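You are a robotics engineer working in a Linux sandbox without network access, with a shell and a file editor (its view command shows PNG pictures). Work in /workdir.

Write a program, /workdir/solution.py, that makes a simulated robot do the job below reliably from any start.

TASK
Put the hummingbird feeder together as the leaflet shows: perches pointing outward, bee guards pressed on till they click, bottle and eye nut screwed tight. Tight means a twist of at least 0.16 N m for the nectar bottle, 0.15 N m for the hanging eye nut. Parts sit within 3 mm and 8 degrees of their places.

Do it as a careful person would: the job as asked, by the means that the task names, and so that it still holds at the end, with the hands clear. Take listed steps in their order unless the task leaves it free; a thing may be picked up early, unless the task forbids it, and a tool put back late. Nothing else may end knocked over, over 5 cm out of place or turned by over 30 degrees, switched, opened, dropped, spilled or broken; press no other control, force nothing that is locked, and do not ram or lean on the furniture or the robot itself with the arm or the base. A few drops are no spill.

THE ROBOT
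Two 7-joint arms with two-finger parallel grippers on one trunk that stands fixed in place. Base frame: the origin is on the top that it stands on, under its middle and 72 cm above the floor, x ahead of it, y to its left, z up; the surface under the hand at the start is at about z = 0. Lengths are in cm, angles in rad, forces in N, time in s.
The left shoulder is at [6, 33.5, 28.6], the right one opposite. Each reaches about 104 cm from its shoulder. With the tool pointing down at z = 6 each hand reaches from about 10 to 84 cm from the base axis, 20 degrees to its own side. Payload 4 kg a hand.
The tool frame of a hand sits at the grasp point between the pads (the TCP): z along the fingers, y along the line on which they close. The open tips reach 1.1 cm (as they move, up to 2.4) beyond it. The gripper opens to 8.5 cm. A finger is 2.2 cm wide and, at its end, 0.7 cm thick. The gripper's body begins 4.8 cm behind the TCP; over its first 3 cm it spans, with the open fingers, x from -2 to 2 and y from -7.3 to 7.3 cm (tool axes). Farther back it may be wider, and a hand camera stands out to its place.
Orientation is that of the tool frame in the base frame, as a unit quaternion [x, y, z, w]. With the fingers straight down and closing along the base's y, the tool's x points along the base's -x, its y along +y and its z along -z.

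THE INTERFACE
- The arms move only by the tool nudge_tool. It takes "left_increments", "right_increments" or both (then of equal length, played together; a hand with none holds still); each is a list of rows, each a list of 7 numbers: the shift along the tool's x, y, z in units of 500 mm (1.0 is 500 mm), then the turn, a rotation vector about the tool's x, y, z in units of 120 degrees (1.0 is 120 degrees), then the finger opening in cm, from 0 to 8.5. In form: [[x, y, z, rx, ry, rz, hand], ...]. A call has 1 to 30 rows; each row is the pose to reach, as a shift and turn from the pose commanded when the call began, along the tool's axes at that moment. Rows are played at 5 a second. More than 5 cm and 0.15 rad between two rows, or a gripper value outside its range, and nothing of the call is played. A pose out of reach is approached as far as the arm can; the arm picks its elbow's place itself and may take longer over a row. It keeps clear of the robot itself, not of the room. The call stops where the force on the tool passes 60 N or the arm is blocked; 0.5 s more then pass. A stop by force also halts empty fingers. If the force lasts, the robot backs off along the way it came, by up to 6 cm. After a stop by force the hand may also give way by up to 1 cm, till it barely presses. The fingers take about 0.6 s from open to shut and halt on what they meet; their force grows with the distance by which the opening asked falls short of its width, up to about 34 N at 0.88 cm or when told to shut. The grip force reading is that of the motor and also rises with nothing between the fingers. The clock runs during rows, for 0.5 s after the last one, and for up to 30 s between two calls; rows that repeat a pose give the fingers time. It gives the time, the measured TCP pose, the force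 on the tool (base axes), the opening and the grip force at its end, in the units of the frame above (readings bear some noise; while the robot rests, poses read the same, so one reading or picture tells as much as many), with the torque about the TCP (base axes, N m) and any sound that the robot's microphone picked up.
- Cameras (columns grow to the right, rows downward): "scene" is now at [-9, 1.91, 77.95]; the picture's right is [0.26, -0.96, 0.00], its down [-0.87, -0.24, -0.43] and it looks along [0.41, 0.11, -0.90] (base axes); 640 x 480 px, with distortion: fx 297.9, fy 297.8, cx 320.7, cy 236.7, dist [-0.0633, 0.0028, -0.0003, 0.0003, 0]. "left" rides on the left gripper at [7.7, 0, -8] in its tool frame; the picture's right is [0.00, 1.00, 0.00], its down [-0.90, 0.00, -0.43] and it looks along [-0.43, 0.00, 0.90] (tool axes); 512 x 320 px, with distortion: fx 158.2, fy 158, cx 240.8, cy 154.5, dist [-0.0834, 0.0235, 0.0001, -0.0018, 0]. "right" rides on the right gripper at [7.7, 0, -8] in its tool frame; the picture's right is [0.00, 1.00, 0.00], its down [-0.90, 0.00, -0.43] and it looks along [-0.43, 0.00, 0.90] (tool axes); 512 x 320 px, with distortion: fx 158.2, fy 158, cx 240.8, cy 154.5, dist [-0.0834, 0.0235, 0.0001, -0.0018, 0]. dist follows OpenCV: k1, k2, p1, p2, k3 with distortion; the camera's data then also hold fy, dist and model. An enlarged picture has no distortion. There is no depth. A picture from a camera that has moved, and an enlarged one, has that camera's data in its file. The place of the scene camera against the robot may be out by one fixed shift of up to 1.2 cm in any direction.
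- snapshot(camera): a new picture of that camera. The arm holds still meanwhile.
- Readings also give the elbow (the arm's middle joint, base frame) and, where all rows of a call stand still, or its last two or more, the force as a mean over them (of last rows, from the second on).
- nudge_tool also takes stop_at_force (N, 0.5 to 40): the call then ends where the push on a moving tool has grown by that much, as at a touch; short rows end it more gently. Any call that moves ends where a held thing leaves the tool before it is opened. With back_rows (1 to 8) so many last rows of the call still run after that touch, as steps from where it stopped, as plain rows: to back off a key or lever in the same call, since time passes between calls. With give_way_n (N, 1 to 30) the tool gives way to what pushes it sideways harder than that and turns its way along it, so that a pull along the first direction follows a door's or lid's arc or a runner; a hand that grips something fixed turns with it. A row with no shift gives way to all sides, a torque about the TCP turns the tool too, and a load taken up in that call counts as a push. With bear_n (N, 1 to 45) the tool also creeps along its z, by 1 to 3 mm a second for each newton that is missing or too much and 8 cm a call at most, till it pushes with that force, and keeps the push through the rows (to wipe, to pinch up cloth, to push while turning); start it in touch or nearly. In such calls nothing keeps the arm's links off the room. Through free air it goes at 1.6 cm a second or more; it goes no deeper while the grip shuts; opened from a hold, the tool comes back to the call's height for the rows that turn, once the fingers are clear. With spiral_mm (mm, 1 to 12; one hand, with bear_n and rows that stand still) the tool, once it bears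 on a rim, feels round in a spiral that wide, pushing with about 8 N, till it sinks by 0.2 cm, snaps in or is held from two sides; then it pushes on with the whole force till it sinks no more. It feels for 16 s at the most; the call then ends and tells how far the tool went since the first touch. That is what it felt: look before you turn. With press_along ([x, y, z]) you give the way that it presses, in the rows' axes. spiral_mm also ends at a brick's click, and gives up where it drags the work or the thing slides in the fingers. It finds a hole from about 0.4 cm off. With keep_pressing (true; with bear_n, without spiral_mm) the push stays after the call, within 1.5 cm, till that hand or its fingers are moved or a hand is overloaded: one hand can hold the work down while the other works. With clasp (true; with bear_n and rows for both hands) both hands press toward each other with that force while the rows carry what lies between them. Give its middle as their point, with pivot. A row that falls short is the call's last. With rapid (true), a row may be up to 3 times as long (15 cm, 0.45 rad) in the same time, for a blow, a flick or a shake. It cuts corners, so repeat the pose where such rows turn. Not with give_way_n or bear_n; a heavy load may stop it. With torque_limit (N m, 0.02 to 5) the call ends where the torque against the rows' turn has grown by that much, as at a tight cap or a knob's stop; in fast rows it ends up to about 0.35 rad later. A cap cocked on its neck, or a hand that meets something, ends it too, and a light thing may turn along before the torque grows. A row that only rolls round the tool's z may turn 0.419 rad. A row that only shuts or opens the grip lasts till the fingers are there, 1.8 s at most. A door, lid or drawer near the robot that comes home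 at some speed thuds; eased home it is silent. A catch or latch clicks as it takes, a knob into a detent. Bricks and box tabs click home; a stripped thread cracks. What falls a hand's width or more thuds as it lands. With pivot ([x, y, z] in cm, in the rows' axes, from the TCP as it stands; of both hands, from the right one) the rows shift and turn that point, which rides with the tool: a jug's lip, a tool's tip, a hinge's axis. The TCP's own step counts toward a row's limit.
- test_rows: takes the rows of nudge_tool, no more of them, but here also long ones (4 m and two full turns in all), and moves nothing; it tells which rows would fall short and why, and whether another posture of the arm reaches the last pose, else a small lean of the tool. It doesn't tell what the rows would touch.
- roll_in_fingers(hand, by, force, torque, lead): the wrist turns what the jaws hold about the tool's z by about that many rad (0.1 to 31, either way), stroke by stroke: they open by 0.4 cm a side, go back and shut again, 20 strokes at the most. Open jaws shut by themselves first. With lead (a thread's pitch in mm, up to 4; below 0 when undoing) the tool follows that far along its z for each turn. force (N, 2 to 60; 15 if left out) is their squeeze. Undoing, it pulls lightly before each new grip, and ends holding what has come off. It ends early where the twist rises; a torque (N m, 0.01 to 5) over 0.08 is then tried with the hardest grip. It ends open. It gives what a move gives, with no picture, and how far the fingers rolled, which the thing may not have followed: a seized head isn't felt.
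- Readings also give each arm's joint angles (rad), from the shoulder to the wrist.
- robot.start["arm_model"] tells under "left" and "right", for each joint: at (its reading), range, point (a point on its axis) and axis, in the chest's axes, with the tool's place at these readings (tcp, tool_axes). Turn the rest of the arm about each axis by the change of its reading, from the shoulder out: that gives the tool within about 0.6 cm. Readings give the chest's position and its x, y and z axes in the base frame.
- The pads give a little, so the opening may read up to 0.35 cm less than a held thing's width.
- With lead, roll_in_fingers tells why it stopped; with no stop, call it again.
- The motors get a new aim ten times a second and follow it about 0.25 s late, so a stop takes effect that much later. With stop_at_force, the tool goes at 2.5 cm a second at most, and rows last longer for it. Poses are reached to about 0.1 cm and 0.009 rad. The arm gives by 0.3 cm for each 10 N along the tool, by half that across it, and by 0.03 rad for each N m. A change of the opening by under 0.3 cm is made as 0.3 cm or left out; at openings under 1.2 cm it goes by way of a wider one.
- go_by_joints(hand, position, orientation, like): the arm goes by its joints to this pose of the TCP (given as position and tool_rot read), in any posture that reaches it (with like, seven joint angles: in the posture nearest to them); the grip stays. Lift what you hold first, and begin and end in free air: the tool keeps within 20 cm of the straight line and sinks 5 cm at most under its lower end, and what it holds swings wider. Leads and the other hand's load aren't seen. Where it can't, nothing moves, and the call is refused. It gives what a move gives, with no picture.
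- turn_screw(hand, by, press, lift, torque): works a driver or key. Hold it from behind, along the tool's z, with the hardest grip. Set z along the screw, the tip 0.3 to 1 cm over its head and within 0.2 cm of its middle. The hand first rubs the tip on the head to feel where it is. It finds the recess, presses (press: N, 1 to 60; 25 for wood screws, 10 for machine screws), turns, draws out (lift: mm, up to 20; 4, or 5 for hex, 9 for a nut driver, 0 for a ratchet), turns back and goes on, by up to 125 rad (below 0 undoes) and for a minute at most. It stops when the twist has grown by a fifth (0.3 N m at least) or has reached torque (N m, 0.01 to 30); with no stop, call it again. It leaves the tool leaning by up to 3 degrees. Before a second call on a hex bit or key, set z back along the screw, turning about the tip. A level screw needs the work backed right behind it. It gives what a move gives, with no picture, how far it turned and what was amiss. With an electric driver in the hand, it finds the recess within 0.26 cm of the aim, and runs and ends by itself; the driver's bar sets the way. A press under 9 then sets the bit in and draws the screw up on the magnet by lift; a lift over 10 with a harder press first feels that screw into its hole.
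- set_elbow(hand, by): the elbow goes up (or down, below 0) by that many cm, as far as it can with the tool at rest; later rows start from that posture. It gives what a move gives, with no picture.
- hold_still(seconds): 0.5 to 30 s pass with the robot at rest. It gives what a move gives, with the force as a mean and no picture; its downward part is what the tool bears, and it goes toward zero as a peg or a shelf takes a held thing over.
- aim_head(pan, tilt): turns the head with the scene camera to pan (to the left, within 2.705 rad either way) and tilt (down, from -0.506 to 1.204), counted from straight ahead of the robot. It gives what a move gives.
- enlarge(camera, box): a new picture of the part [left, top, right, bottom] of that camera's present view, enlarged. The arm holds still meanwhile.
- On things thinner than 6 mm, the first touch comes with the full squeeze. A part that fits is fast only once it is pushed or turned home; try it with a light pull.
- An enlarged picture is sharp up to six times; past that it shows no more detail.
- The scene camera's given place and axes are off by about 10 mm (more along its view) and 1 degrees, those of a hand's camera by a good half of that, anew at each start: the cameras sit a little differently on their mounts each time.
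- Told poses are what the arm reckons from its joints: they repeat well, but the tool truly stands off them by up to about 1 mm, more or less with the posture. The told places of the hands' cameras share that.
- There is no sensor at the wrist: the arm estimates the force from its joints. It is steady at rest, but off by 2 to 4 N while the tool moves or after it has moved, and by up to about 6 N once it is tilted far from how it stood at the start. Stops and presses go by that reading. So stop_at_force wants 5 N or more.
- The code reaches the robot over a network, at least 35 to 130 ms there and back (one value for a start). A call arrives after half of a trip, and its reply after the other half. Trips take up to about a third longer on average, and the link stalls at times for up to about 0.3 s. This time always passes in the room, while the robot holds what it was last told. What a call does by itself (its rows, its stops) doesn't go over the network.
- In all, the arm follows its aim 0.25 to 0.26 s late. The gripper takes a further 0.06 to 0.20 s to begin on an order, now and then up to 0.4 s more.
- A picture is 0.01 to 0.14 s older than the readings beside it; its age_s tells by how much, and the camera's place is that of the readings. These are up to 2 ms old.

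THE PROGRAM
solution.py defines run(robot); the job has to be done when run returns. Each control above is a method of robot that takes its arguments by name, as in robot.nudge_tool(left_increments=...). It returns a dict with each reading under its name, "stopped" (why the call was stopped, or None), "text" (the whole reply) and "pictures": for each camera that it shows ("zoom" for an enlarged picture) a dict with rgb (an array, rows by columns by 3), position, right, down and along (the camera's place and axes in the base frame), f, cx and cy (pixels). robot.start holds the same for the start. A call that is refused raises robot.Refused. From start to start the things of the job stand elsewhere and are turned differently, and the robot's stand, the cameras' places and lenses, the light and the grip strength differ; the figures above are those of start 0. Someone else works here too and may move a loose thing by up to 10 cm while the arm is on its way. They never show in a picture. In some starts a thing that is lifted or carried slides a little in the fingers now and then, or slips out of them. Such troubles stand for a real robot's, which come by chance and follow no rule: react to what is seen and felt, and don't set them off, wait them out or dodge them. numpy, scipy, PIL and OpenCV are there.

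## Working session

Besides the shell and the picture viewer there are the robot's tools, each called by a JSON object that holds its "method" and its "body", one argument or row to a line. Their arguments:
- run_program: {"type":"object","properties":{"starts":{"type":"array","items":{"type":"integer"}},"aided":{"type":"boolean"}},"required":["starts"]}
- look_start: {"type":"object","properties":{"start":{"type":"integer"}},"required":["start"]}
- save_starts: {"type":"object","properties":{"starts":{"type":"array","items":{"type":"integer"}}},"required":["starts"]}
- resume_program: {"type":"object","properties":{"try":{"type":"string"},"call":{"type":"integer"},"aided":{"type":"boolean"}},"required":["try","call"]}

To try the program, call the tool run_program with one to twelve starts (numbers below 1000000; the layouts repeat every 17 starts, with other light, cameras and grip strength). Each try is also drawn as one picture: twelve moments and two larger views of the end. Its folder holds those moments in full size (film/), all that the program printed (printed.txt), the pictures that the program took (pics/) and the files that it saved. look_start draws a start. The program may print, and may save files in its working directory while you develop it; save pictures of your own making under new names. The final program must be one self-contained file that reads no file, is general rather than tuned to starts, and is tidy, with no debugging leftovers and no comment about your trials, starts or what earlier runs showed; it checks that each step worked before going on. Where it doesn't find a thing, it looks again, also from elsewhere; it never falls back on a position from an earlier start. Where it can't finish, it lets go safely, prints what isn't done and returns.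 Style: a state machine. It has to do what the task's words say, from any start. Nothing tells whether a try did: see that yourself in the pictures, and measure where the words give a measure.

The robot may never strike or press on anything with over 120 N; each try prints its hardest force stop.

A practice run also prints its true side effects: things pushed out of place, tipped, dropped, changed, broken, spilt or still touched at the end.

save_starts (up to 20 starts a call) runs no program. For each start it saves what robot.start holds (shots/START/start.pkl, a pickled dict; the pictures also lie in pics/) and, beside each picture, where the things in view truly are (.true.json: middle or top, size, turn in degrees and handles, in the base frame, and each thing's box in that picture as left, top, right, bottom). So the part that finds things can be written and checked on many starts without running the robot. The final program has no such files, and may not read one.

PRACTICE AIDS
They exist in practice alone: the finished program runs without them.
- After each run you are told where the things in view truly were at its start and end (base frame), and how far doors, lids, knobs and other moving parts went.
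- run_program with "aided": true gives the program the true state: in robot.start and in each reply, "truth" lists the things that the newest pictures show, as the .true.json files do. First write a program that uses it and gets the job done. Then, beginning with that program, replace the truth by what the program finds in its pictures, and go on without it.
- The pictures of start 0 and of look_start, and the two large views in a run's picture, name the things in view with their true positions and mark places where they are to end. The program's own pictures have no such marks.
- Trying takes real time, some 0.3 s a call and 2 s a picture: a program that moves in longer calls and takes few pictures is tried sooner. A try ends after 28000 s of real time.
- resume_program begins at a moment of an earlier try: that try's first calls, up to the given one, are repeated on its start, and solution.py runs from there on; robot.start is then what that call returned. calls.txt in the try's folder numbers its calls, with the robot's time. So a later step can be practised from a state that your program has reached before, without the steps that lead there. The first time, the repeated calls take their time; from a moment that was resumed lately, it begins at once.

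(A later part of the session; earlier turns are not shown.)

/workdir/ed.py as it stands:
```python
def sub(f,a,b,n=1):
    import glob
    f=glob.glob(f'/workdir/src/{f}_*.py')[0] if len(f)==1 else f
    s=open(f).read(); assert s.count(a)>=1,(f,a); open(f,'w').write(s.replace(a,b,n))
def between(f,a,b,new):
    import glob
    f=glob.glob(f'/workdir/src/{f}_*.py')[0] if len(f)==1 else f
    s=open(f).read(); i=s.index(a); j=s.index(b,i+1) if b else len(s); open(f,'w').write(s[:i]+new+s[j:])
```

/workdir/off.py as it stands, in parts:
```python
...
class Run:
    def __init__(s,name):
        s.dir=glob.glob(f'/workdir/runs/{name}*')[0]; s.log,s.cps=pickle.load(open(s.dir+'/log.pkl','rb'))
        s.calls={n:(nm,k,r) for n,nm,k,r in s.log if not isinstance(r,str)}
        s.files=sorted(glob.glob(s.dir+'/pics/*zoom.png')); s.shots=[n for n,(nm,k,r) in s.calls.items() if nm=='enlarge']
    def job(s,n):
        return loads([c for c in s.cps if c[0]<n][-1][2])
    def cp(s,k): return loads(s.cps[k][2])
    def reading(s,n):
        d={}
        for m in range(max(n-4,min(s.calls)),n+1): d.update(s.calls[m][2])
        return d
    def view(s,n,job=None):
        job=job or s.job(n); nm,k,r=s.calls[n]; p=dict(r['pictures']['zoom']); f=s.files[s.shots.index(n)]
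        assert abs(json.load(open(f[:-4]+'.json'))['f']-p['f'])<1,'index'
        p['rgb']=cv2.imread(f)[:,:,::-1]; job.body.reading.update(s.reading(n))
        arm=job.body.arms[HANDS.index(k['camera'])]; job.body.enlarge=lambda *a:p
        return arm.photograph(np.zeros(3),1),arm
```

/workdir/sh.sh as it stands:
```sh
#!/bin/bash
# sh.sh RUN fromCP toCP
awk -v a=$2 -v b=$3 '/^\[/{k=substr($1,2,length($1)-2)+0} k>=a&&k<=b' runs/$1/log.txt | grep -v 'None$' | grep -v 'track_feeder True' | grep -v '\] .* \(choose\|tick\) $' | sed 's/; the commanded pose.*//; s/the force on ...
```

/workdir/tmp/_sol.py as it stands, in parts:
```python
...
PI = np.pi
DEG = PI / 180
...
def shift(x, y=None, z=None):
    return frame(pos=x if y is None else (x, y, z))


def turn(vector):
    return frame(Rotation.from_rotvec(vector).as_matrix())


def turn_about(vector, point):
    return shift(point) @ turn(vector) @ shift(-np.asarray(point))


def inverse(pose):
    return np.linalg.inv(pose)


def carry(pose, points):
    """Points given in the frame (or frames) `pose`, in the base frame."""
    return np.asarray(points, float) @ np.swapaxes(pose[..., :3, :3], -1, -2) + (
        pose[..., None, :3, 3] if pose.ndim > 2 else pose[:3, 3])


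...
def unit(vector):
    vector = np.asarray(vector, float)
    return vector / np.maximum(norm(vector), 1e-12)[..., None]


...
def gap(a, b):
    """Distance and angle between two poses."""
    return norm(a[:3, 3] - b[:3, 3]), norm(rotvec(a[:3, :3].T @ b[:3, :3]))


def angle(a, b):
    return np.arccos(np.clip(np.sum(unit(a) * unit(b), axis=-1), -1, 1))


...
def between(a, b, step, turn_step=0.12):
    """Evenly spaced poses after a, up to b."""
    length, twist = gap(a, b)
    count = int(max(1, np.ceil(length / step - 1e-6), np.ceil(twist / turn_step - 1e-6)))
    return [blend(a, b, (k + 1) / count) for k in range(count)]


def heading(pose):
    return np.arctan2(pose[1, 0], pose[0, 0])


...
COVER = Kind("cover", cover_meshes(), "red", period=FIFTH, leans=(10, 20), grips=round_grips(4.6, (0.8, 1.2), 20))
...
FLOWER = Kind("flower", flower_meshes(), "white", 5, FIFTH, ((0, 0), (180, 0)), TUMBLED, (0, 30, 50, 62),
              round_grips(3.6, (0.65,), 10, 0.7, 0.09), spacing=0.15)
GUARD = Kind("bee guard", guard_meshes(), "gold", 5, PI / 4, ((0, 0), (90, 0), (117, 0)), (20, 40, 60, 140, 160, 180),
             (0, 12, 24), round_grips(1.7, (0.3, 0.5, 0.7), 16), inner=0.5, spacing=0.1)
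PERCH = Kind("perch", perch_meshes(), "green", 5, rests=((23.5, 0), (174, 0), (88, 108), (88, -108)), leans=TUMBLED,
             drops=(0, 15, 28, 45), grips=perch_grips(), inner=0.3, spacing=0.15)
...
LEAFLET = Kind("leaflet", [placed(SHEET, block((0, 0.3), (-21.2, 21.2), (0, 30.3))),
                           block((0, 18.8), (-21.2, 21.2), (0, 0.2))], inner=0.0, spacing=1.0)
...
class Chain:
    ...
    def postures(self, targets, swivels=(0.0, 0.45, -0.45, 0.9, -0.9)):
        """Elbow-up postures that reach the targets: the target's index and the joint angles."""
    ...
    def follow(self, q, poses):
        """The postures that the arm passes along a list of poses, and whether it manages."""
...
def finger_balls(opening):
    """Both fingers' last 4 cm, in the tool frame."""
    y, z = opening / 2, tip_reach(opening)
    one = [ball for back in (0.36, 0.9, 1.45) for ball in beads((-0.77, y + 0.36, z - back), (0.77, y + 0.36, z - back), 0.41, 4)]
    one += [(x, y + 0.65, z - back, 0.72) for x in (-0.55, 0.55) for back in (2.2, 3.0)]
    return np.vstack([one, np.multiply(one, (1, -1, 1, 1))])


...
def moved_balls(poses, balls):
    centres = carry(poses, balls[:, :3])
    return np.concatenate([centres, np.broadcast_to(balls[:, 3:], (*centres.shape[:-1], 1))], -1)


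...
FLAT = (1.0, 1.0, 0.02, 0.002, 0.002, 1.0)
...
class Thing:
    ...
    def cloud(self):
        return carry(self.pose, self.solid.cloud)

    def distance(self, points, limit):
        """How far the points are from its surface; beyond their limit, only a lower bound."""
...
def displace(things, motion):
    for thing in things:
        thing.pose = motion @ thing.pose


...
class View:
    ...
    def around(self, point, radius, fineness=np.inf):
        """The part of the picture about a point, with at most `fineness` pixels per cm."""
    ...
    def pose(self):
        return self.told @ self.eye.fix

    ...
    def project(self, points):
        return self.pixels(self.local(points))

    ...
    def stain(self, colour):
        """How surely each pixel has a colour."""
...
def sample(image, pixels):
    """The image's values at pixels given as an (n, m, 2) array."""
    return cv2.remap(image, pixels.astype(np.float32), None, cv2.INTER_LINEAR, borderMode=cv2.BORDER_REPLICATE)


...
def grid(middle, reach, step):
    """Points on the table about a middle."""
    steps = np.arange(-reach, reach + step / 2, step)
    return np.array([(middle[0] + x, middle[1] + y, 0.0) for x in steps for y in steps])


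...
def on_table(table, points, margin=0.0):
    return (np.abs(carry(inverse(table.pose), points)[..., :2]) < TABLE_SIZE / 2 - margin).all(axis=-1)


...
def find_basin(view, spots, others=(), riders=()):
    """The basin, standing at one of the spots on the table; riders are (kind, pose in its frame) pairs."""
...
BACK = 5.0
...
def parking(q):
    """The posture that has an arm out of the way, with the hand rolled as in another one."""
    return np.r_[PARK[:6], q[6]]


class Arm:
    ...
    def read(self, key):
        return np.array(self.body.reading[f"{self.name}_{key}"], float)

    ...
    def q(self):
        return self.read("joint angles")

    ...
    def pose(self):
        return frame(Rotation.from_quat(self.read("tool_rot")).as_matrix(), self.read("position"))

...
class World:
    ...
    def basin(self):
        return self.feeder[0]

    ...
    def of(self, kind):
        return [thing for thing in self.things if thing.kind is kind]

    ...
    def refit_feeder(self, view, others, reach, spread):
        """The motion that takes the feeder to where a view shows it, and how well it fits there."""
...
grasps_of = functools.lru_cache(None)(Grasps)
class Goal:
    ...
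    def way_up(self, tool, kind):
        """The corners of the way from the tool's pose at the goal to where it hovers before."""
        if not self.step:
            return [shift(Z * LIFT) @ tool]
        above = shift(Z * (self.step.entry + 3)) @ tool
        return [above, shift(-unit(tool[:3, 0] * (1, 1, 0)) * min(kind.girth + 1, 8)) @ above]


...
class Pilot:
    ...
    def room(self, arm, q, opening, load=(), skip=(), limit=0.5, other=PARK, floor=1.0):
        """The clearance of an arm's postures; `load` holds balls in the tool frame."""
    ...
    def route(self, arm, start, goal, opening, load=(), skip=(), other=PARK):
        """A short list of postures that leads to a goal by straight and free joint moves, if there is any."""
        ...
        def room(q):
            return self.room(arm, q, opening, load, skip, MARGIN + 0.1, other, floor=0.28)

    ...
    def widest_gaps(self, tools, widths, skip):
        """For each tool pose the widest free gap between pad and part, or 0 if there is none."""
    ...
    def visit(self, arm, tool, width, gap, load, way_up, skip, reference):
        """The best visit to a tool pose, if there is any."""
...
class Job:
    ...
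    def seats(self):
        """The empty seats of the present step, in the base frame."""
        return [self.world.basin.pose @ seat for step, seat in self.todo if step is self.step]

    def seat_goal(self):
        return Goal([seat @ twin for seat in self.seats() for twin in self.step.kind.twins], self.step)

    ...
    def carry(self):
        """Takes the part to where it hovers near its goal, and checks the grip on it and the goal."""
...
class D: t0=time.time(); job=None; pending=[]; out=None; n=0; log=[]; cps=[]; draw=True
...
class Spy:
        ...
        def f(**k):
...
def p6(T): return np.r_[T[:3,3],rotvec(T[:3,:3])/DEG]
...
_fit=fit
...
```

```bash
cd /workdir && cat > tmp/r3.py <<'E'
exec(open('off.py').read())
R=Run('015_start55'); print([(k,c[0],c[1]) for k,c in enumerate(R.cps) if 170<k<190])
j=R.cp(178); j.body.reading.update(R.reading(R.cps[178][0])); D.job=j
w=j.world; print('basin',w.basin.pose[:3,3],'seats',[p6(s) for s in j.seats()]); L=w.of(LEAFLET)[0]; print('leaflet',p6(L.pose),L.doubt,'table',p6(w.table.pose),w.wall)
seat=j.seats()[0]; print('dist',L.distance(seat[None,:3,3],30.), 'seat in table',carry(inverse(w.table.pose),seat[:3,3]))
g=grasps_of(PERCH); idx=np.flatnonzero(g.exact&(g.quality>0.6)); part=j.part
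for arm in j.body.arms:
    print(arm.name)
    for fam in np.unique(g.families[idx]):
        k=idx[g.families[idx]==fam]; k=k[g.quality[k].argmax()]; tool=seat@g.tools[k]; lean=angle(tool[:3,2],-Z)/DEG
        if lean>45: continue
        gp=j.pilot.widest_gaps(tool[None],[1.3],(part,))[0]; q=arm.chain.postures([tool])[1]
        load=moved_balls(inverse(g.tools[k]),PERCH.balls); goal=j.seat_goal()
        v=gp and j.pilot.visit(arm,tool,1.3,gp,load,goal.way_up(tool,PERCH),(part,),arm.q)
        print('  out',round(float(tool[:3,2]@seat[:3,0]),2),'cam',round(float(tool[:3,0]@seat[:3,0]),2),'lean',round(lean),'gap',gp,'nq',len(q),len(q) and j.pilot.room(arm,q,2,skip=(part,)).max().round(2),bool(v),v and bool(j.pilot.route(arm,parking(v.raised),v.raised,1.3,[load],(part,))),'blind',g.blindness[k].round(2))
E
OMP_NUM_THREADS=1 python tmp/r3.py; ./sh.sh 015_start55 176 200 170
```

```text
[(171, 647, 'look'), (172, 656, 'make_plan'), (173, 656, 'pick'), (174, 664, 'carry'), (175, 669, 'set_down'), (176, 673, 'choose'), (177, 673, 'look'), (178, 680, 'make_plan'), (179, 680, 'pick'), (180, 688, 'carry'), (181, 692, 'set_down'), (182, 696, 'choose'), (183, 696, 'look'), (184, 703, 'make_plan'), (185, 703, 'pick'), (186, 711, 'carry'), (187, 715, 'set_down'), (188, 719, 'choose'), (189, 719, 'look')]
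basin [52.45 -6.18 -0.02] seats [array([ 56.29, -13.37,   1.79,   0.21,  -0.19, -61.81])]
leaflet [ 66.49 -19.06   0.03   0.08   0.01 -89.69] 1.0 table [  51.44   -1.57    0.04    0.25    0.   -179.79] 41.5
dist [6.09] seat in table [-4.81 11.81  1.74]
left
  out 0.64 cam -0.77 lean 40 gap 0.0 nq 9 -0.49 False 0.0 blind 0.53
  out 0.5 cam -0.87 lean 30 gap 0.0 nq 7 -0.28 False 0.0 blind 0.36
  out 0.34 cam -0.94 lean 20 gap 0.0 nq 6 -0.13 False 0.0 blind 0.19
  out 0.17 cam -0.98 lean 10 gap 0.0 nq 5 -0.17 False 0.0 blind 0.02
  out 0.0 cam -1.0 lean 0 gap 0.0 nq 6 -0.18 False 0.0 blind 0.0
  out -0.17 cam -0.98 lean 10 gap 0.0 nq 0 0 False 0.0 blind 0.0
  out -0.34 cam -0.94 lean 20 gap 0.0 nq 0 0 False 0.0 blind 0.0
  out -0.5 cam -0.87 lean 30 gap 0.0 nq 0 0 False 0.0 blind 0.12
  out -0.64 cam -0.77 lean 40 gap 0.0 nq 0 0 False 0.0 blind 0.28
  out -0.64 cam 0.77 lean 40 gap 0.0 nq 0 0 False 0.0 blind 0.53
  out -0.5 cam 0.87 lean 30 gap 0.0 nq 0 0 False 0.0 blind 0.36
  out -0.34 cam 0.94 lean 20 gap 0.0 nq 0 0 False 0.0 blind 0.19
  out -0.17 cam 0.98 lean 10 gap 0.0 nq 0 0 False 0.0 blind 0.02
  out -0.0 cam 1.0 lean 0 gap 0.0 nq 6 -0.18 False 0.0 blind 0.0
  out 0.17 cam 0.98 lean 10 gap 0.0 nq 6 -0.17 False 0.0 blind 0.0
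  out 0.34 cam 0.94 lean 20 gap 0.0 nq 7 -0.13 False 0.0 blind 0.0
  out 0.5 cam 0.87 lean 30 gap 0.0 nq 8 -0.28 False 0.0 blind 0.12
  out 0.64 cam 0.77 lean 40 gap 0.0 nq 9 -0.49 False 0.0 blind 0.28
right
  out 0.64 cam -0.77 lean 40 gap 0.0 nq 7 -0.49 False 0.0 blind 0.53
  out 0.5 cam -0.87 lean 30 gap 0.0 nq 7 -0.28 False 0.0 blind 0.36
  out 0.34 cam -0.94 lean 20 gap 0.0 nq 7 -0.13 False 0.0 blind 0.19
  out 0.17 cam -0.98 lean 10 gap 0.0 nq 6 -0.17 False 0.0 blind 0.02
  out 0.0 cam -1.0 lean 0 gap 0.0 nq 7 -0.18 False 0.0 blind 0.0
  out -0.17 cam -0.98 lean 10 gap 0.0 nq 6 -0.27 False 0.0 blind 0.0
  out -0.34 cam -0.94 lean 20 gap 0.0 nq 6 -0.35 False 0.0 blind 0.0
  out -0.5 cam -0.87 lean 30 gap 0.0 nq 7 -0.41 False 0.0 blind 0.12
  out -0.64 cam -0.77 lean 40 gap 0.0 nq 7 -5.09 False 0.0 blind 0.28
  out -0.64 cam 0.77 lean 40 gap 0.0 nq 7 -5.11 False 0.0 blind 0.53
  out -0.5 cam 0.87 lean 30 gap 0.0 nq 7 -2.81 False 0.0 blind 0.36
  out -0.34 cam 0.94 lean 20 gap 0.0 nq 6 -2.28 False 0.0 blind 0.19
  out -0.17 cam 0.98 lean 10 gap 0.0 nq 6 -0.4 False 0.0 blind 0.02
  out -0.0 cam 1.0 lean 0 gap 0.0 nq 7 -0.18 False 0.0 blind 0.0
  out 0.17 cam 0.98 lean 10 gap 0.0 nq 6 -0.17 False 0.0 blind 0.0
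  out 0.34 cam 0.94 lean 20 gap 0.0 nq 7 -0.13 False 0.0 blind 0.0
  out 0.5 cam 0.87 lean 30 gap 0.0 nq 7 -0.28 False 0.0 blind 0.12
  out 0.64 cam 0.77 lean 40 gap 0.0 nq 7 -0.49 False 0.0 blind 0.28
[177] #673 t=1218 cpu=255 look perch [32.97  1.01  1.2 ] tilt 24 s 0.76
[178] #680 t=1228 cpu=261 make_plan perch [33.35  1.61  1.29] tilt 23 s 0.81
   transfer left aside 0 0 0.93 lean 3>4 w 1.3 open 3.1 3.1 to [42.01 13.01  1.2 ] tilt 23
[179] #680 t=1228 cpu=294 pick 
   684 track True [-0.02 -0.01 -0.01  0.66 -0.88 -0.2 ] z 0.08 s 0.90
[180] #688 t=1271 cpu=294 carry 
   692 measure_load True [0.03 0.04 0.04 0.12 0.5  0.68] s 0.85 w 1.28 y 0.06
[181] #692 t=1276 cpu=295 set_down 
[183] #696 t=1282 cpu=295 look perch [41.91 12.97  1.2 ] tilt 24 s 0.85
[184] #703 t=1294 cpu=300 make_plan perch [41.94 12.95  1.37] tilt 23 s 0.81
   transfer left aside 0 0 0.60 lean 3>3 w 1.3 open 3.1 3.1 to [30.01 -7.99  1.2 ] tilt 24
[185] #703 t=1294 cpu=336 pick 
   707 track True [ 0.06  0.07 -0.03  0.38 -0.68  0.09] z 0.14 s 0.77
[186] #711 t=1337 cpu=337 carry 
   715 measure_load True [ 0.04  0.04  0.12  1.6  -0.28  0.93] s 0.80 w 1.28 y 0.02
[187] #715 t=1342 cpu=337 set_down 
[189] #719 t=1348 cpu=337 look perch [30.03 -8.05  1.2 ] tilt 23 s 0.80
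[190] #726 t=1360 cpu=342 make_plan perch [29.87 -8.09  1.25] tilt 23 s 0.83
   transfer left aside 0 0 0.84 lean 3>4 w 1.3 open 3.1 3.1 to [36.01  7.01  1.2 ] tilt 23
[191] #726 t=1360 cpu=361 pick 
   730 track True [-0.04  0.05  0.02  0.84 -0.76  0.12] z 0.08 s 0.88
[192] #734 t=1395 cpu=362 carry 
   738 measure_load True [ 0.04 -0.03  0.04  1.7  -0.35  1.61] s 0.89 w 1.28 y 0.04
[193] #738 t=1400 cpu=362 set_down 
[195] #742 t=1406 cpu=362 look perch [36.02  6.99  1.2 ] tilt 23 s 0.89
[196] #749 t=1418 cpu=369 make_plan perch [35.94  7.03  1.26] tilt 23 s 0.83
   transfer left aside 0 0 0.62 lean 3>4 w 1.3 open 3.1 3.1 to [42.01 13.01  1.2 ] tilt 23
[197] #749 t=1418 cpu=408 pick 
   753 track True [-0.05  0.04 -0.    1.46 -0.37  0.2 ] z 0.06 s 0.91
[198] #757 t=1462 cpu=409 carry 
   760 measure_load True [ 0.04  0.07  0.03 -0.29 -0.56  0.61] s 0.86 w 1.28 y 0.06
[199] #760 t=1465 cpu=409 set_down 
```

View /workdir/runs/015_start55/film.png

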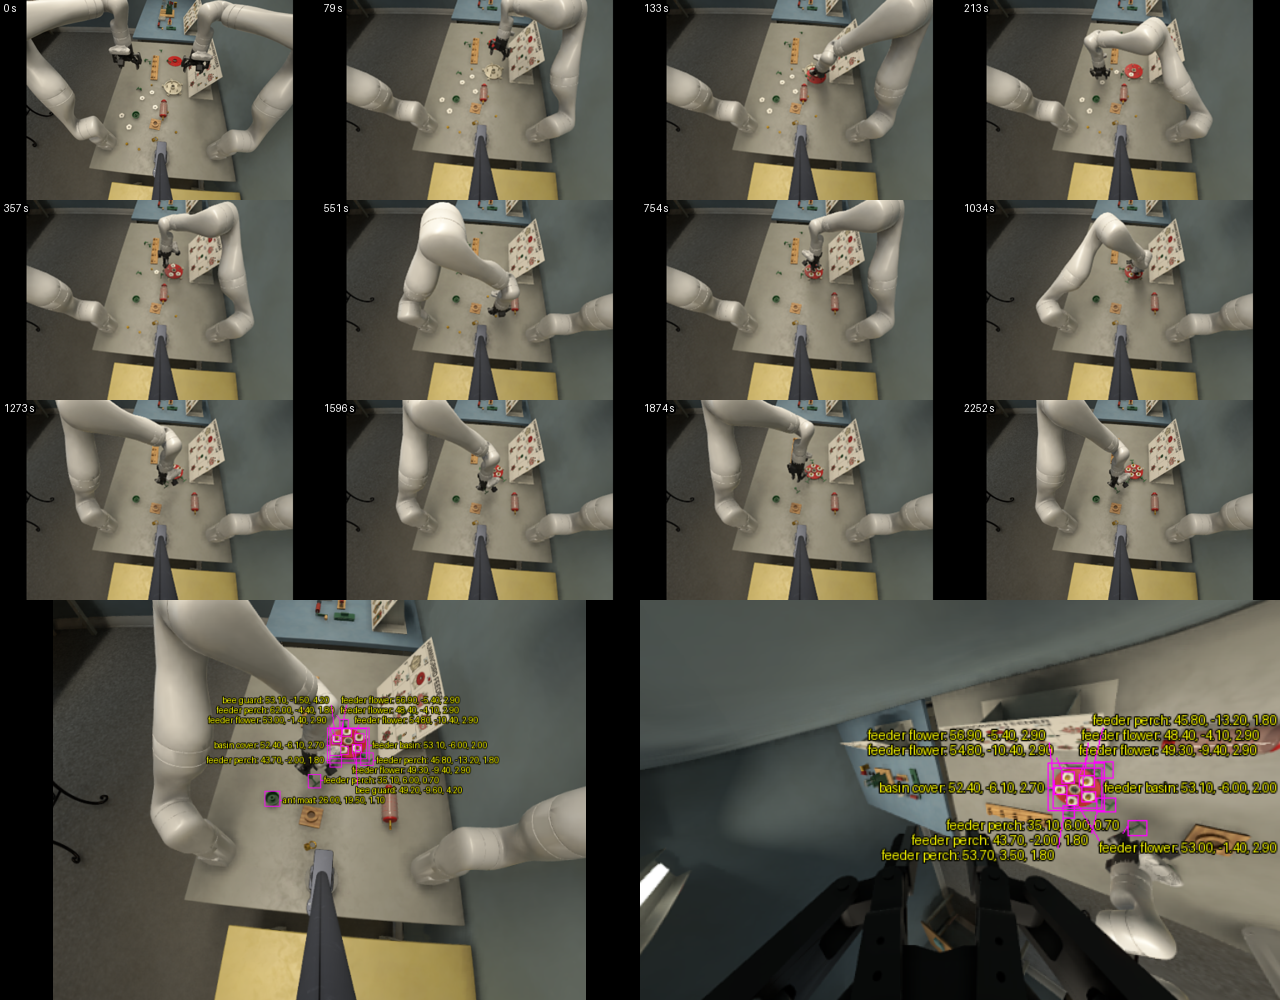

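```bash
cd /workdir && cat > tmp/r3.py <<'E'
exec(open('off.py').read())
R=Run('015_start55')
j=R.cp(178); j.body.reading.update(R.reading(R.cps[178][0])); D.job=j
w=j.world; seat=j.seats()[0]
g=grasps_of(PERCH); idx=np.flatnonzero(g.exact); part=j.part; P=j.pilot; goal=j.seat_goal()
tools=seat@g.tools[idx]; ok=(angle(tools[:,:3,2],-Z)<40.1*DEG)&np.array([moved_balls(t,finger_balls(1.3))[:,2].min()>goal.floor+.45 for t in tools]); idx=idx[ok]; gaps=P.widest_gaps(tools[ok],np.full(ok.sum(),1.3),(part,))
print(len(idx),np.unique(gaps,return_counts=True)); idx=idx[gaps>0]
for arm in j.body.arms:
    print(arm.name); chain=arm.chain
    for fam in np.unique(g.families[idx]):
        k=idx[g.families[idx]==fam]; k=k[g.quality[k].argmax()]; tool=seat@g.tools[k]; lean=angle(tool[:3,2],-Z)/DEG
        gp=P.widest_gaps(tool[None],[1.3],(part,))[0]; q=chain.postures([tool])[1]
        if not len(q): continue
        load=moved_balls(inverse(g.tools[k]),PERCH.balls); way_up=goal.way_up(tool,PERCH)
        backed, able = chain.follow(q, between(tool, tool @ shift(0, 0, -BACK), 1.25))
        raised, fit_to = chain.follow(q, [pose for a, b in zip([tool, *way_up], way_up) for pose in between(a, b, 1.25)])
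        r=np.array([[P.room(arm, np.vstack([q[m], backed[:, m]]), 1.3+2*gp, skip=(part,)).min(),P.room(arm, raised[:, m], 1.3, skip=(part,)).min(),P.room(arm, raised[-3:, m], 1.3, [load], (part,)).min()] for m in range(len(q))])
        v=P.visit(arm,tool,1.3,gp,load,way_up,(part,),arm.q)
        print('  out',round(float(tool[:3,2]@seat[:3,0]),2),'cam',round(float(tool[:3,0]@seat[:3,0]),2),'q',g.quality[k].round(2),'gap',gp,'nq',len(q),(able&fit_to).sum(),r[r.min(1).argmax()],bool(v),v and bool(P.route(arm,parking(v.raised),v.raised,1.3,[load],(part,))),'blind',g.blindness[k].round(2))
E
OMP_NUM_THREADS=1 python tmp/r3.py
```

```text
182 (array([0. , 0.9]), array([93, 89]))
left
  out 0.64 cam -0.77 q 0.6 gap 0.9 nq 9 9 [ 0.31  0.5  -0.18] False None blind 0.44
  out 0.5 cam -0.87 q 0.64 gap 0.9 nq 7 7 [ 0.14  0.5  -0.18] False None blind 0.29
  out 0.34 cam -0.94 q 0.64 gap 0.9 nq 6 6 [ 0.49  0.5  -0.18] False None blind 0.1
  out 0.17 cam -0.98 q 0.79 gap 0.9 nq 5 5 [ 0.21  0.5  -0.18] False None blind 0.0
  out 0.0 cam -1.0 q 0.79 gap 0.9 nq 6 0 [0.21 0.5  0.23] False None blind 0.0
  out -0.0 cam 1.0 q 0.79 gap 0.9 nq 6 6 [ 0.21  0.5  -0.17] False None blind 0.0
  out 0.17 cam 0.98 q 0.79 gap 0.9 nq 6 6 [ 0.21  0.5  -0.17] False None blind 0.0
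  out 0.34 cam 0.94 q 0.64 gap 0.9 nq 7 7 [ 0.49  0.5  -0.17] False None blind 0.0
  out 0.5 cam 0.87 q 0.64 gap 0.9 nq 8 8 [ 0.14  0.5  -0.17] False None blind 0.16
  out 0.64 cam 0.77 q 0.6 gap 0.9 nq 9 9 [ 0.31  0.5  -0.17] False None blind 0.29
right
  out 0.64 cam -0.77 q 0.6 gap 0.9 nq 7 7 [ 0.31  0.5  -0.18] False None blind 0.44
  out 0.5 cam -0.87 q 0.64 gap 0.9 nq 7 7 [ 0.14  0.5  -0.18] False None blind 0.29
  out 0.34 cam -0.94 q 0.64 gap 0.9 nq 7 7 [ 0.49  0.5  -0.18] False None blind 0.1
  out 0.17 cam -0.98 q 0.79 gap 0.9 nq 6 6 [ 0.21  0.5  -0.18] False None blind 0.0
  out 0.0 cam -1.0 q 0.79 gap 0.9 nq 7 7 [ 0.21  0.5  -0.17] False None blind 0.0
  out -0.17 cam -0.98 q 0.62 gap 0.9 nq 6 6 [ 0.31  0.5  -0.17] False None blind 0.0
  out -0.34 cam -0.94 q 0.62 gap 0.9 nq 6 6 [ 0.16  0.29 -0.17] False None blind 0.0
  out -0.5 cam -0.87 q 0.61 gap 0.9 nq 7 7 [ 0.18 -1.57 -1.57] False None blind 0.14
  out -0.17 cam 0.98 q 0.46 gap 0.9 nq 6 6 [ 0.13  0.49 -0.17] False None blind 0.0
  out -0.0 cam 1.0 q 0.79 gap 0.9 nq 7 7 [ 0.21  0.5  -0.17] False None blind 0.0
  out 0.17 cam 0.98 q 0.79 gap 0.9 nq 6 6 [ 0.21  0.5  -0.17] False None blind 0.0
  out 0.34 cam 0.94 q 0.64 gap 0.9 nq 7 7 [ 0.49  0.5  -0.17] False None blind 0.0
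  out 0.5 cam 0.87 q 0.64 gap 0.9 nq 7 7 [ 0.14  0.5  -0.17] False None blind 0.16
  out 0.64 cam 0.77 q 0.6 gap 0.9 nq 7 7 [ 0.31  0.5  -0.17] False None blind 0.29
```

```bash
cd /workdir && python - <<'E'
exec(open('ed.py').read())
sub('i',"return [above, shift(-unit(tool[:3, 0] * (1, 1, 0)) * min(kind.girth + 1, 8)) @ above]","return [above, shift(1.5 * Z - unit(tool[:3, 0] * (1, 1, 0)) * min(kind.girth + 1, 8)) @ above]")
E
grep -h "track_feeder False" runs/015_*/log.txt | wc -l; for s in 51 52 53 54 55 56 57 58 59 60 61 62; do echo $s $(grep "track_feeder False" runs/015_start$s/log.txt | awk '{print $1}' | tr '\n' ' '); done
cat > tmp/r4.py <<'E'
exec(open('off.py').read())
import re
for s in (51,54,56,61,62,53):
  R=Run(f'015_start{s}'); L=[(int(m[1]),m[2]) for m in re.finditer(r'(\d+) track_feeder (\w+)',open(R.dir+'/log.txt').read())]
  pick=[x for x in L if x[1]=='False'][:5]+[x for x in L if x[1]=='True'][-12::5]
  for n,res in pick:
    j=R.job(n+1 if any(c[0]==n for c in R.cps) and 0 else n); D.job=j; v,arm=R.view(n,j); w=j.world
    out=[]
    for spin in (0,0.15,0.5):
        displace(w.feeder,turn_about(Z*spin,w.basin.pose[:3,3]))
        got=[]; 
        def fit(things,*a,**k): _fit(things,*a,**k); got[:]=[*things,*k.get('riders',())]
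        mo,sc,bs=w.refit_feeder(v,[arm.load] if arm.load else [],0.6,FLAT)
        av=lambda K:np.average([t.score for t in got if t.kind in K] or [0],weights=[t.seen+1e-6 for t in got if t.kind in K] or [1])
        out.append(f'{np.degrees(heading(mo)+spin):5.1f} g{sc:.2f} b{bs:.2f} f{av([FLOWER]):.2f} g{av([GUARD]):.2f} p{av([PERCH]):.2f}')
        displace(w.feeder,turn_about(-Z*spin,w.basin.pose[:3,3]))
    print(s,n,res[0],len(w.feeder),' | '.join(out))
E
OMP_NUM_THREADS=1 python tmp/r4.py
```

```text
74
51 497 628 629 632 632 696 697 713 714 714 716 716 718 718 720 720 725 729 730 730 732 732 734 734 736 736 738 826 827 827 939 940 940 949 950 950 953 953 955 955 957 957 959 959
52 801 807
53
54 978 979 979 981 981 983 983 985 985
55
56 815 816
57
58
59
60 164 173 198 199 212 227 228
61 723 724 732 791 811 998 1014 1015 1015 1017
62Traceback (most recent call last):
  File "/workdir/tmp/r4.py", line 7, in <module>
    j=R.job(n+1 if any(c[0]==n for c in R.cps) and 0 else n); D.job=j; v,arm=R.view(n,j); w=j.world
                                                                             ~~~~~~^^^^^
  File "<string>", line 19, in view
AssertionError: index
```

```bash
cd /workdir && cat > tmp/r5.py <<'E'
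exec(open('off.py').read())
for s in (51,54,56,61):
    R=Run(f'015_start{s}'); print(len(R.files),len(R.shots),R.files[0][-20:],R.files[-1][-20:],R.shots[:2],R.shots[-1], [f[-14:] for f in R.files[98:103]])
E
OMP_NUM_THREADS=1 python tmp/r5.py; ls runs/015_start51/pics | wc -l;  ls runs/015_start51/pics | tail -5; df -h /workdir | tail -1
```

```text
254 254 51/pics/005_zoom.png 51/pics/999_zoom.png [4, 5] 959 ['s/328_zoom.png', 's/336_zoom.png', 's/337_zoom.png', 's/341_zoom.png', 's/349_zoom.png']
237 237 54/pics/005_zoom.png 54/pics/931_zoom.png [4, 5] 991 ['s/297_zoom.png', 's/298_zoom.png', 's/301_zoom.png', 's/307_zoom.png', 's/308_zoom.png']
261 261 56/pics/005_zoom.png 56/pics/975_zoom.png [4, 5] 1018 ['s/262_zoom.png', 's/267_zoom.png', 's/275_zoom.png', 's/276_zoom.png', 's/279_zoom.png']
259 259 61/pics/005_zoom.png 61/pics/975_zoom.png [4, 5] 1024 ['s/264_zoom.png', 's/267_zoom.png', 's/270_zoom.png', 's/276_zoom.png', 's/279_zoom.png']
514
994_zoom.png
995_zoom.json
995_zoom.png
999_zoom.json
999_zoom.png
/dev/vda        252G  4.1G   78G   6% /
```

```bash
cd /workdir && sed -i "s|s.files=sorted(glob.glob(s.dir+'/pics/\*zoom.png'))|s.files=sorted(glob.glob(s.dir+'/pics/*zoom.png'),key=lambda f:int(f.split('/')[-1].split('_')[0]))|" off.py && OMP_NUM_THREADS=1 python tmp/r4.py
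```

```text
51 497 F 14   0.3 g0.33 b0.40 f0.43 g0.36 p0.47 |   7.5 g0.42 b0.36 f0.29 g0.20 p0.11 |  28.8 g0.55 b0.32 f0.16 g0.13 p0.10
51 628 F 18   0.5 g0.55 b0.26 f0.62 g0.55 p0.58 |   8.5 g0.68 b0.20 f0.20 g0.25 p0.23 |  28.9 g0.48 b0.18 f0.13 g0.10 p0.05
51 629 F 18   0.5 g0.53 b0.24 f0.66 g0.48 p0.63 |   8.3 g0.55 b0.29 f0.23 g0.25 p0.19 |  29.7 g0.54 b0.18 f0.17 g0.13 p0.05
51 632 F 18   0.4 g0.54 b0.31 f0.83 g0.54 p0.57 |   9.2 g0.51 b0.24 f0.17 g0.20 p0.19 |  30.0 g0.51 b0.17 f0.20 g0.15 p0.04
51 632 F 18   0.4 g0.54 b0.31 f0.83 g0.54 p0.57 |   9.2 g0.51 b0.24 f0.17 g0.20 p0.19 |  30.0 g0.51 b0.17 f0.20 g0.15 p0.04
51 639 T 18   0.1 g0.44 b0.46 f0.69 g0.56 p0.67 |   9.2 g0.49 b0.17 f0.18 g0.15 p0.17 |  29.4 g0.52 b0.09 f0.10 g0.08 p0.04
51 807 T 19   0.0 g0.75 b0.46 f0.73 g0.57 p0.64 |   9.2 g0.74 b0.21 f0.21 g0.12 p0.18 |  28.4 g0.73 b0.08 f0.12 g0.07 p0.03
51 925 T 20   0.0 g0.44 b0.46 f0.68 g0.60 p0.66 |   8.6 g0.44 b0.17 f0.17 g0.18 p0.15 |  28.4 g0.43 b0.07 f0.11 g0.08 p0.04
54 978 F 20  -0.6 g0.51 b0.28 f0.44 g0.47 p0.42 |   8.0 g0.53 b0.20 f0.23 g0.24 p0.18 |  28.6 g0.55 b0.12 f0.12 g0.13 p0.06
54 979 F 20  -1.2 g0.37 b0.30 f0.75 g0.50 p0.64 |   6.6 g0.40 b0.28 f0.34 g0.36 p0.24 |  26.4 g0.36 b0.16 f0.19 g0.20 p0.07
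54 979 F 20  -1.2 g0.37 b0.30 f0.75 g0.50 p0.64 |   6.6 g0.40 b0.28 f0.34 g0.36 p0.24 |  26.4 g0.36 b0.16 f0.19 g0.20 p0.07
54 981 F 20  -1.4 g0.56 b0.34 f0.86 g0.54 p0.56 |   5.4 g0.55 b0.33 f0.40 g0.33 p0.26 |  28.0 g0.57 b0.23 f0.19 g0.17 p0.04
54 981 F 20  -1.4 g0.56 b0.34 f0.86 g0.54 p0.56 |   5.4 g0.55 b0.33 f0.40 g0.33 p0.26 |  28.0 g0.57 b0.23 f0.19 g0.17 p0.04
54 700 T 17  -0.3 g0.83 b0.61 f0.68 g0.64 p0.65 |   9.9 g0.84 b0.46 f0.20 g0.23 p0.15 |  27.7 g0.81 b0.50 f0.13 g0.10 p0.01
54 809 T 19   0.0 g0.49 b0.51 f0.74 g0.61 p0.67 |   7.9 g0.52 b0.17 f0.18 g0.17 p0.18 |  27.8 g0.54 b0.12 f0.12 g0.07 p0.03
54 964 T 20  -1.2 g0.51 b0.48 f0.77 g0.61 p0.69 |   8.2 g0.54 b0.23 f0.18 g0.15 p0.16 |  28.3 g0.52 b0.07 f0.10 g0.10 p0.04
56 815 F 18  -0.7 g0.45 b0.19 f0.10 g0.12 p0.05 |   7.7 g0.51 b0.12 f0.10 g0.09 p0.02 |  27.7 g0.46 b0.02 f0.11 g0.08 p0.02
56 816 F 18  -0.6 g0.50 b0.23 f0.16 g0.19 p0.05 |   9.7 g0.52 b0.18 f0.16 g0.10 p0.03 |  26.2 g0.49 b0.17 f0.21 g0.12 p0.02
56 748 T 17   0.1 g0.97 b0.61 f0.62 g0.19 p0.53 |   9.1 g0.98 b0.29 f0.15 g0.09 p0.26 |  28.3 g0.97 b0.19 f0.08 g0.19 p0.06
56 841 T 19  -0.0 g0.55 b0.49 f0.70 g0.63 p0.67 |   9.6 g0.60 b0.20 f0.15 g0.21 p0.15 |  28.6 g0.59 b0.10 f0.11 g0.10 p0.02
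56 1004 T 20   0.0 g0.47 b0.51 f0.73 g0.61 p0.71 |   9.3 g0.50 b0.18 f0.15 g0.17 p0.15 |  28.6 g0.48 b0.07 f0.12 g0.07 p0.01
61 723 F 18   0.2 g0.53 b0.27 f0.41 g0.43 p0.48 |   7.8 g0.53 b0.26 f0.30 g0.36 p0.17 |  28.8 g0.54 b0.24 f0.12 g0.12 p0.06
61 724 F 18   0.7 g0.41 b0.21 f0.24 g0.34 p0.31 |   8.5 g0.39 b0.25 f0.28 g0.37 p0.20 |  29.0 g0.38 b0.22 f0.17 g0.13 p0.05
61 732 F 18   0.0 g0.39 b0.51 f0.74 g0.62 p0.68 |   9.3 g0.62 b0.23 f0.18 g0.20 p0.16 |  28.7 g0.52 b0.07 f0.10 g0.10 p0.04
61 791 F 18  -1.3 g0.43 b0.19 f0.30 g0.31 p0.17 |   7.4 g0.40 b0.19 f0.17 g0.18 p0.06 |  29.0 g0.45 b0.05 f0.11 g0.05 p0.02
61 811 F 18  -0.8 g0.61 b0.23 f0.34 g0.38 p0.33 |   8.3 g0.60 b0.16 f0.15 g0.24 p0.10 |  28.0 g0.59 b0.08 f0.09 g0.12 p0.02
61 727 T 18   0.6 g0.57 b0.39 f0.83 g0.55 p0.58 |   8.2 g0.56 b0.24 f0.23 g0.28 p0.25 |  29.2 g0.57 b0.15 f0.18 g0.13 p0.03
61 893 T 19  -0.1 g0.72 b0.51 f0.71 g0.66 p0.67 |   8.9 g0.73 b0.26 f0.15 g0.16 p0.15 |  28.4 g0.74 b0.13 f0.10 g0.07 p0.01
61 1017 T 20  -0.0 g0.46 b0.36 f0.84 g0.55 p0.67 |   8.1 g0.48 b0.31 f0.22 g0.25 p0.21 |  29.2 g0.48 b0.23 f0.18 g0.11 p0.04
62 710 T 17  -0.1 g0.77 b0.58 f0.71 g0.64 p0.69 |   9.1 g0.79 b0.51 f0.21 g0.25 p0.16 |  30.2 g0.79 b0.43 f0.16 g0.11 p0.01
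62 809 T 19  -0.1 g0.63 b0.54 f0.69 g0.69 p0.69 |   8.8 g0.50 b0.26 f0.18 g0.23 p0.13 |  30.0 g0.49 b0.21 f0.13 g0.10 p0.02
62 973 T 20   0.0 g0.47 b0.53 f0.71 g0.65 p0.71 |   8.8 g0.53 b0.16 f0.16 g0.19 p0.15 |  28.7 g0.52 b0.06 f0.12 g0.06 p0.03
53 696 T 17  -0.0 g0.81 b0.59 f0.73 g0.63 p0.61 |   9.7 g0.71 b0.30 f0.23 g0.31 p0.17 |  28.7 g0.79 b0.35 f0.18 g0.13 p0.02
53 789 T 19   0.0 g0.52 b0.47 f0.66 g0.68 p0.67 |   9.7 g0.55 b0.22 f0.18 g0.22 p0.15 |  29.0 g0.51 b0.12 f0.10 g0.09 p0.02
53 977 T 20  -0.0 g0.53 b0.48 f0.69 g0.67 p0.70 |   8.9 g0.57 b0.16 f0.20 g0.18 p0.17 |  28.9 g0.57 b0.03 f0.11 g0.08 p0.02
```

```bash
cd /workdir && python - <<'E'
exec(open('ed.py').read())
between('h','        return trial[0].pose @ inverse(self.basin.pose), guide.thing.score, trial[0].score','def doubt_in','''        keyed = [thing for thing in trial if thing.kind.period and thing.kind is not COVER]
        agreement = np.average([thing.score for thing in keyed], weights=[thing.seen + 1e-6 for thing in keyed])
        return trial[0].pose @ inverse(self.basin.pose), guide.thing.score, agreement

    def track_feeder(self, view, others=()):
        """Refits the feeder as a whole, close to its known pose; tells whether it is still there."""
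        motion, score, agreement = self.refit_feeder(view, others, 0.6, FLAT)
        found = agreement > 0.37 and (score > 0.4 or len(self.feeder) > 6)
        if found:
            displace(self.feeder, motion)
        return found

    def find_feeder(self, view, others=()):
        """Looks for the feeder farther afield, should it have been moved; tells whether it is found."""
        if self.track_feeder(view, others):
            return True
        before, spots = self.basin.pose, grid(self.basin.middle, 14, 0.5)
        riders = [(thing.kind, (inverse(before) @ thing.pose).round(6)) for thing in self.feeder[1:]]
        basin = find_basin(view, spots[on_table(self.table, spots, 5)], [*self.things, *others], riders)
        if not basin or basin.score < 0.25:
            return False
        near = view.around(basin.middle, 14, 14)

        def merit(pose):
            marks = [(kind.colour, carry(pose @ seat, kind.solid.cloud[::15])) for kind, seat in riders if seat[:2, 3].any()]
            return (sum(sample(near.stain(colour), near.project(points)[None]).mean() for colour, points in marks)
                    - 0.1 * gap(pose, before)[1])

        spins = np.arange(0, 120, 1 if len(riders) > 5 else 24) * PI / 60
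        motion = max((basin.pose @ turn(Z * spin) for spin in spins), key=merit) @ inverse(before)
        displace(self.feeder, motion)
        if self.track_feeder(view, others):
            return True
        displace(self.feeder, inverse(motion))
        return False


''')
E
cat ed.py; tail -50 src/h_world.py | head -12
cat > tmp/r4.py <<'E'
exec(open('off.py').read())
for s,ns in ((51,(497,629,632,697,714,716,827,940)),(56,(815,816)),(61,(723,724,791,811,998)),(54,(979,)),(60,(164,173,199,228))):
  R=Run(f'015_start{s}')
  for n in ns:
    j=R.job(n); D.job=j; v,arm=R.view(n,j); w=j.world; t=time.process_time(); print(s,n,len(w.feeder),w.basin.pose[:3,3],round(heading(w.basin.pose)/DEG))
    w.find_feeder(v,[arm.load] if arm.load else []); print('     cpu',round(time.process_time()-t,1))
E
OMP_NUM_THREADS=1 python tmp/r4.py | cut -c1-120
```

```text
def sub(f,a,b,n=1):
    import glob
    f=glob.glob(f'/workdir/src/{f}_*.py')[0] if len(f)==1 else f
    s=open(f).read(); assert s.count(a)>=1,(f,a); open(f,'w').write(s.replace(a,b,n))
def between(f,a,b,new):
    import glob
    f=glob.glob(f'/workdir/src/{f}_*.py')[0] if len(f)==1 else f
    s=open(f).read(); i=s.index(a); j=s.index(b,i+1) if b else len(s); open(f,'w').write(s[:i]+new+s[j:])
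        """The motion that takes the feeder to where a view shows it, and how well it fits there."""
        others = [*neighbours(self.things, self.basin.middle, 20), *others]
        trial = [Thing(thing.kind, thing.pose) for thing in self.feeder]
        outlines = [Outline(view, thing, [other for other in (*others, *trial) if other is not thing]) for thing in trial]
        guide = max(outlines, key=lambda outline: outline.weight.sum() * outline.thing.solid.radius ** 0.5)
        middle = carry(guide.thing.pose, guide.points).mean(axis=0) if len(guide.points) else guide.thing.middle
        moved = view.on_level(view.project(middle) + guide.best_shift(reach * view.scale(middle))[1], middle[2])
        displace(trial, shift(moved - middle))
        trial[0].expect(spread).belief = shift(*trial[0].pose[:2, 3], 0) @ turn(Z * heading(trial[0].pose))
        fit(trial[:1], [view], reaches_for(view, guide.thing, 0.15), others, riders=trial[1:])
        keyed = [thing for thing in trial if thing.kind.period and thing.kind is not COVER]
        agreement = np.average([thing.score for thing in keyed], weights=[thing.seen + 1e-6 for thing in keyed])
51 497 14 [28.98 16.4  -0.02] -19
   0 track_feeder True [ 0.26 -0.07  0.02 -0.25  0.25  0.25] s [0.33 0.4 ]
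   0 find_feeder True [ 0.26 -0.07  0.02 -0.25  0.25  0.25]
     cpu 1.4
51 629 18 [28.79 16.09 -0.03] -19
   0 track_feeder True [-0.14  0.15 -0.01  0.21 -0.12  0.51] s [0.53 0.58]
   0 find_feeder True [-0.14  0.15 -0.01  0.21 -0.12  0.51]
     cpu 1.7
51 632 18 [28.79 16.09 -0.03] -19
   0 track_feeder True [-0.24  0.19  0.03  0.01 -0.17  0.38] s [0.54 0.62]
   0 find_feeder True [-0.24  0.19  0.03  0.01 -0.17  0.38]
     cpu 1.5
51 697 18 [28.61 16.19 -0.01] -19
   0 track_feeder False [0. 0. 0. 0. 0. 0.] s [0.52 0.29]
   0 track_feeder True [ 0.06 -0.01  0.    0.01  0.04 -0.65] s [0.37 0.62]
   0 find_feeder True [ 0.23 -0.22  0.01  0.08  0.06 -8.63]
     cpu 5.5
51 714 18 [28.84 15.97 -0.  ] -27
   0 track_feeder False [0. 0. 0. 0. 0. 0.] s [0.14 0.14]
   0 track_feeder True [-0.05  0.03 -0.    0.01 -0.13  0.7 ] s [0.55 0.61]
   0 find_feeder True [  2.23   1.88  -0.01  -0.05  -0.06 -16.16]
     cpu 5.2
51 716 18 [28.84 15.97 -0.  ] -27
   0 track_feeder False [0. 0. 0. 0. 0. 0.] s [0.14 0.11]
   0 track_feeder True [-0.02  0.01 -0.   -0.01  0.09  1.23] s [0.54 0.63]
   0 find_feeder True [  2.18   1.94  -0.    -0.11   0.15 -15.97]
     cpu 5.2
51 827 20 [30.92 17.85 -0.01] -43
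   0 track_feeder True [-0.03 -0.05  0.   -0.05  0.33 -0.14] s [0.49 0.61]
   0 find_feeder True [-0.03 -0.05  0.   -0.05  0.33 -0.14]
     cpu 1.5
51 940 20 [31.29 17.79  0.02] -43
   0 track_feeder True [-0.14 -0.06  0.01 -0.31  0.11  0.44] s [0.35 0.59]
   0 find_feeder True [-0.14 -0.06  0.01 -0.31  0.11  0.44]
     cpu 1.5
56 815 18 [ 30.11 -26.46   0.01] -31
   0 track_feeder False [0. 0. 0. 0. 0. 0.] s [0.45 0.09]
   0 track_feeder False [0. 0. 0. 0. 0. 0.] s [0.51 0.33]
   0 find_feeder False [ 0. -0.  0.  0.  0. -0.]
     cpu 7.6
56 816 18 [ 30.11 -26.46   0.01] -31
   0 track_feeder False [0. 0. 0. 0. 0. 0.] s [0.5  0.13]
   0 track_feeder True [ 0.01 -0.01 -0.01 -0.04  0.02  0.93] s [0.49 0.66]
   0 find_feeder True [  0.16  -0.02  -0.01   0.05   0.1  -17.33]
     cpu 5.8
61 723 18 [ 29.78 -24.6   -0.06] 0
   0 track_feeder True [ 0.12 -0.26  0.02  0.53 -0.32  0.19] s [0.53 0.44]
   0 find_feeder True [ 0.12 -0.26  0.02  0.53 -0.32  0.19]
     cpu 2.0
61 724 18 [ 29.78 -24.6   -0.06] 0
   0 track_feeder False [0. 0. 0. 0. 0. 0.] s [0.41 0.3 ]
   0 track_feeder False [0. 0. 0. 0. 0. 0.] s [0.34 0.16]
   0 find_feeder False [-0. -0.  0. -0.  0. -0.]
     cpu 6.4
61 791 18 [ 29.79 -24.59  -0.01] 1
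   0 track_feeder False [0. 0. 0. 0. 0. 0.] s [0.43 0.25]
   0 track_feeder False [0. 0. 0. 0. 0. 0.] s [0.49 0.33]
   0 find_feeder False [-0.  0. -0.  0.  0.  0.]
     cpu 7.1
61 811 18 [ 29.84 -24.54  -0.02] -2
   0 track_feeder False [0. 0. 0. 0. 0. 0.] s [0.61 0.35]
   0 track_feeder True [ 0.04  0.09 -0.01  0.25  0.2  -0.49] s [0.47 0.67]
   0 find_feeder True [-0.05  0.04 -0.01  0.23  0.15 -3.4 ]
     cpu 7.4
61 998 20 [ 30.2  -24.27   0.  ] -7
   0 track_feeder True [ 0.16  0.15  0.01 -0.06  0.1  -1.36] s [0.6  0.37]
   0 find_feeder True [ 0.16  0.15  0.01 -0.06  0.1  -1.36]
     cpu 2.2
54 979 20 [52.65  1.5  -0.03] 26
   0 track_feeder True [ 0.14 -0.18  0.02  0.39  0.01 -1.24] s [0.37 0.62]
   0 find_feeder True [ 0.14 -0.18  0.02  0.39  0.01 -1.24]
     cpu 1.9
60 164 4 [50.75  3.4   0.05] -8
   0 track_feeder False [0. 0. 0. 0. 0. 0.] s [0.63 0.37]
   0 track_feeder True [-0.02  0.07  0.04 -0.03  0.24 -0.61] s [0.54 0.76]
   0 find_feeder True [-0.35 -0.05 -0.01  0.01  0.02 -4.42]
     cpu 4.4
60 173 4 [50.75  3.4   0.05] -8
   0 track_feeder False [0. 0. 0. 0. 0. 0.] s [0.2  0.25]
   0 track_feeder True [-0.02  0.04  0.04  0.03  0.2  -0.32] s [0.56 0.74]
   0 find_feeder True [-1.01 -0.31 -0.01  0.04 -0.04 -8.68]
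     cpu 4.3
60 199 4 [50.67  3.33  0.04] -9
   0 track_feeder False [0. 0. 0. 0. 0. 0.] s [0.27 0.3 ]
   0 track_feeder True [-0.02  0.04  0.03  0.04  0.07 -0.35] s [0.62 0.71]
   0 find_feeder True [-0.94 -0.19 -0.02  0.08 -0.17 -8.04]
     cpu 3.9
60 228 5 [49.71  3.14  0.06] -17
   0 track_feeder False [0. 0. 0. 0. 0. 0.] s [0.39 0.46]
   0 track_feeder True [ 0.04 -0.    0.01 -0.01 -0.01  0.2 ] s [0.7  0.75]
   0 find_feeder True [ 0.16 -0.68 -0.06 -0.   -0.15  6.91]
     cpu 3.6
```

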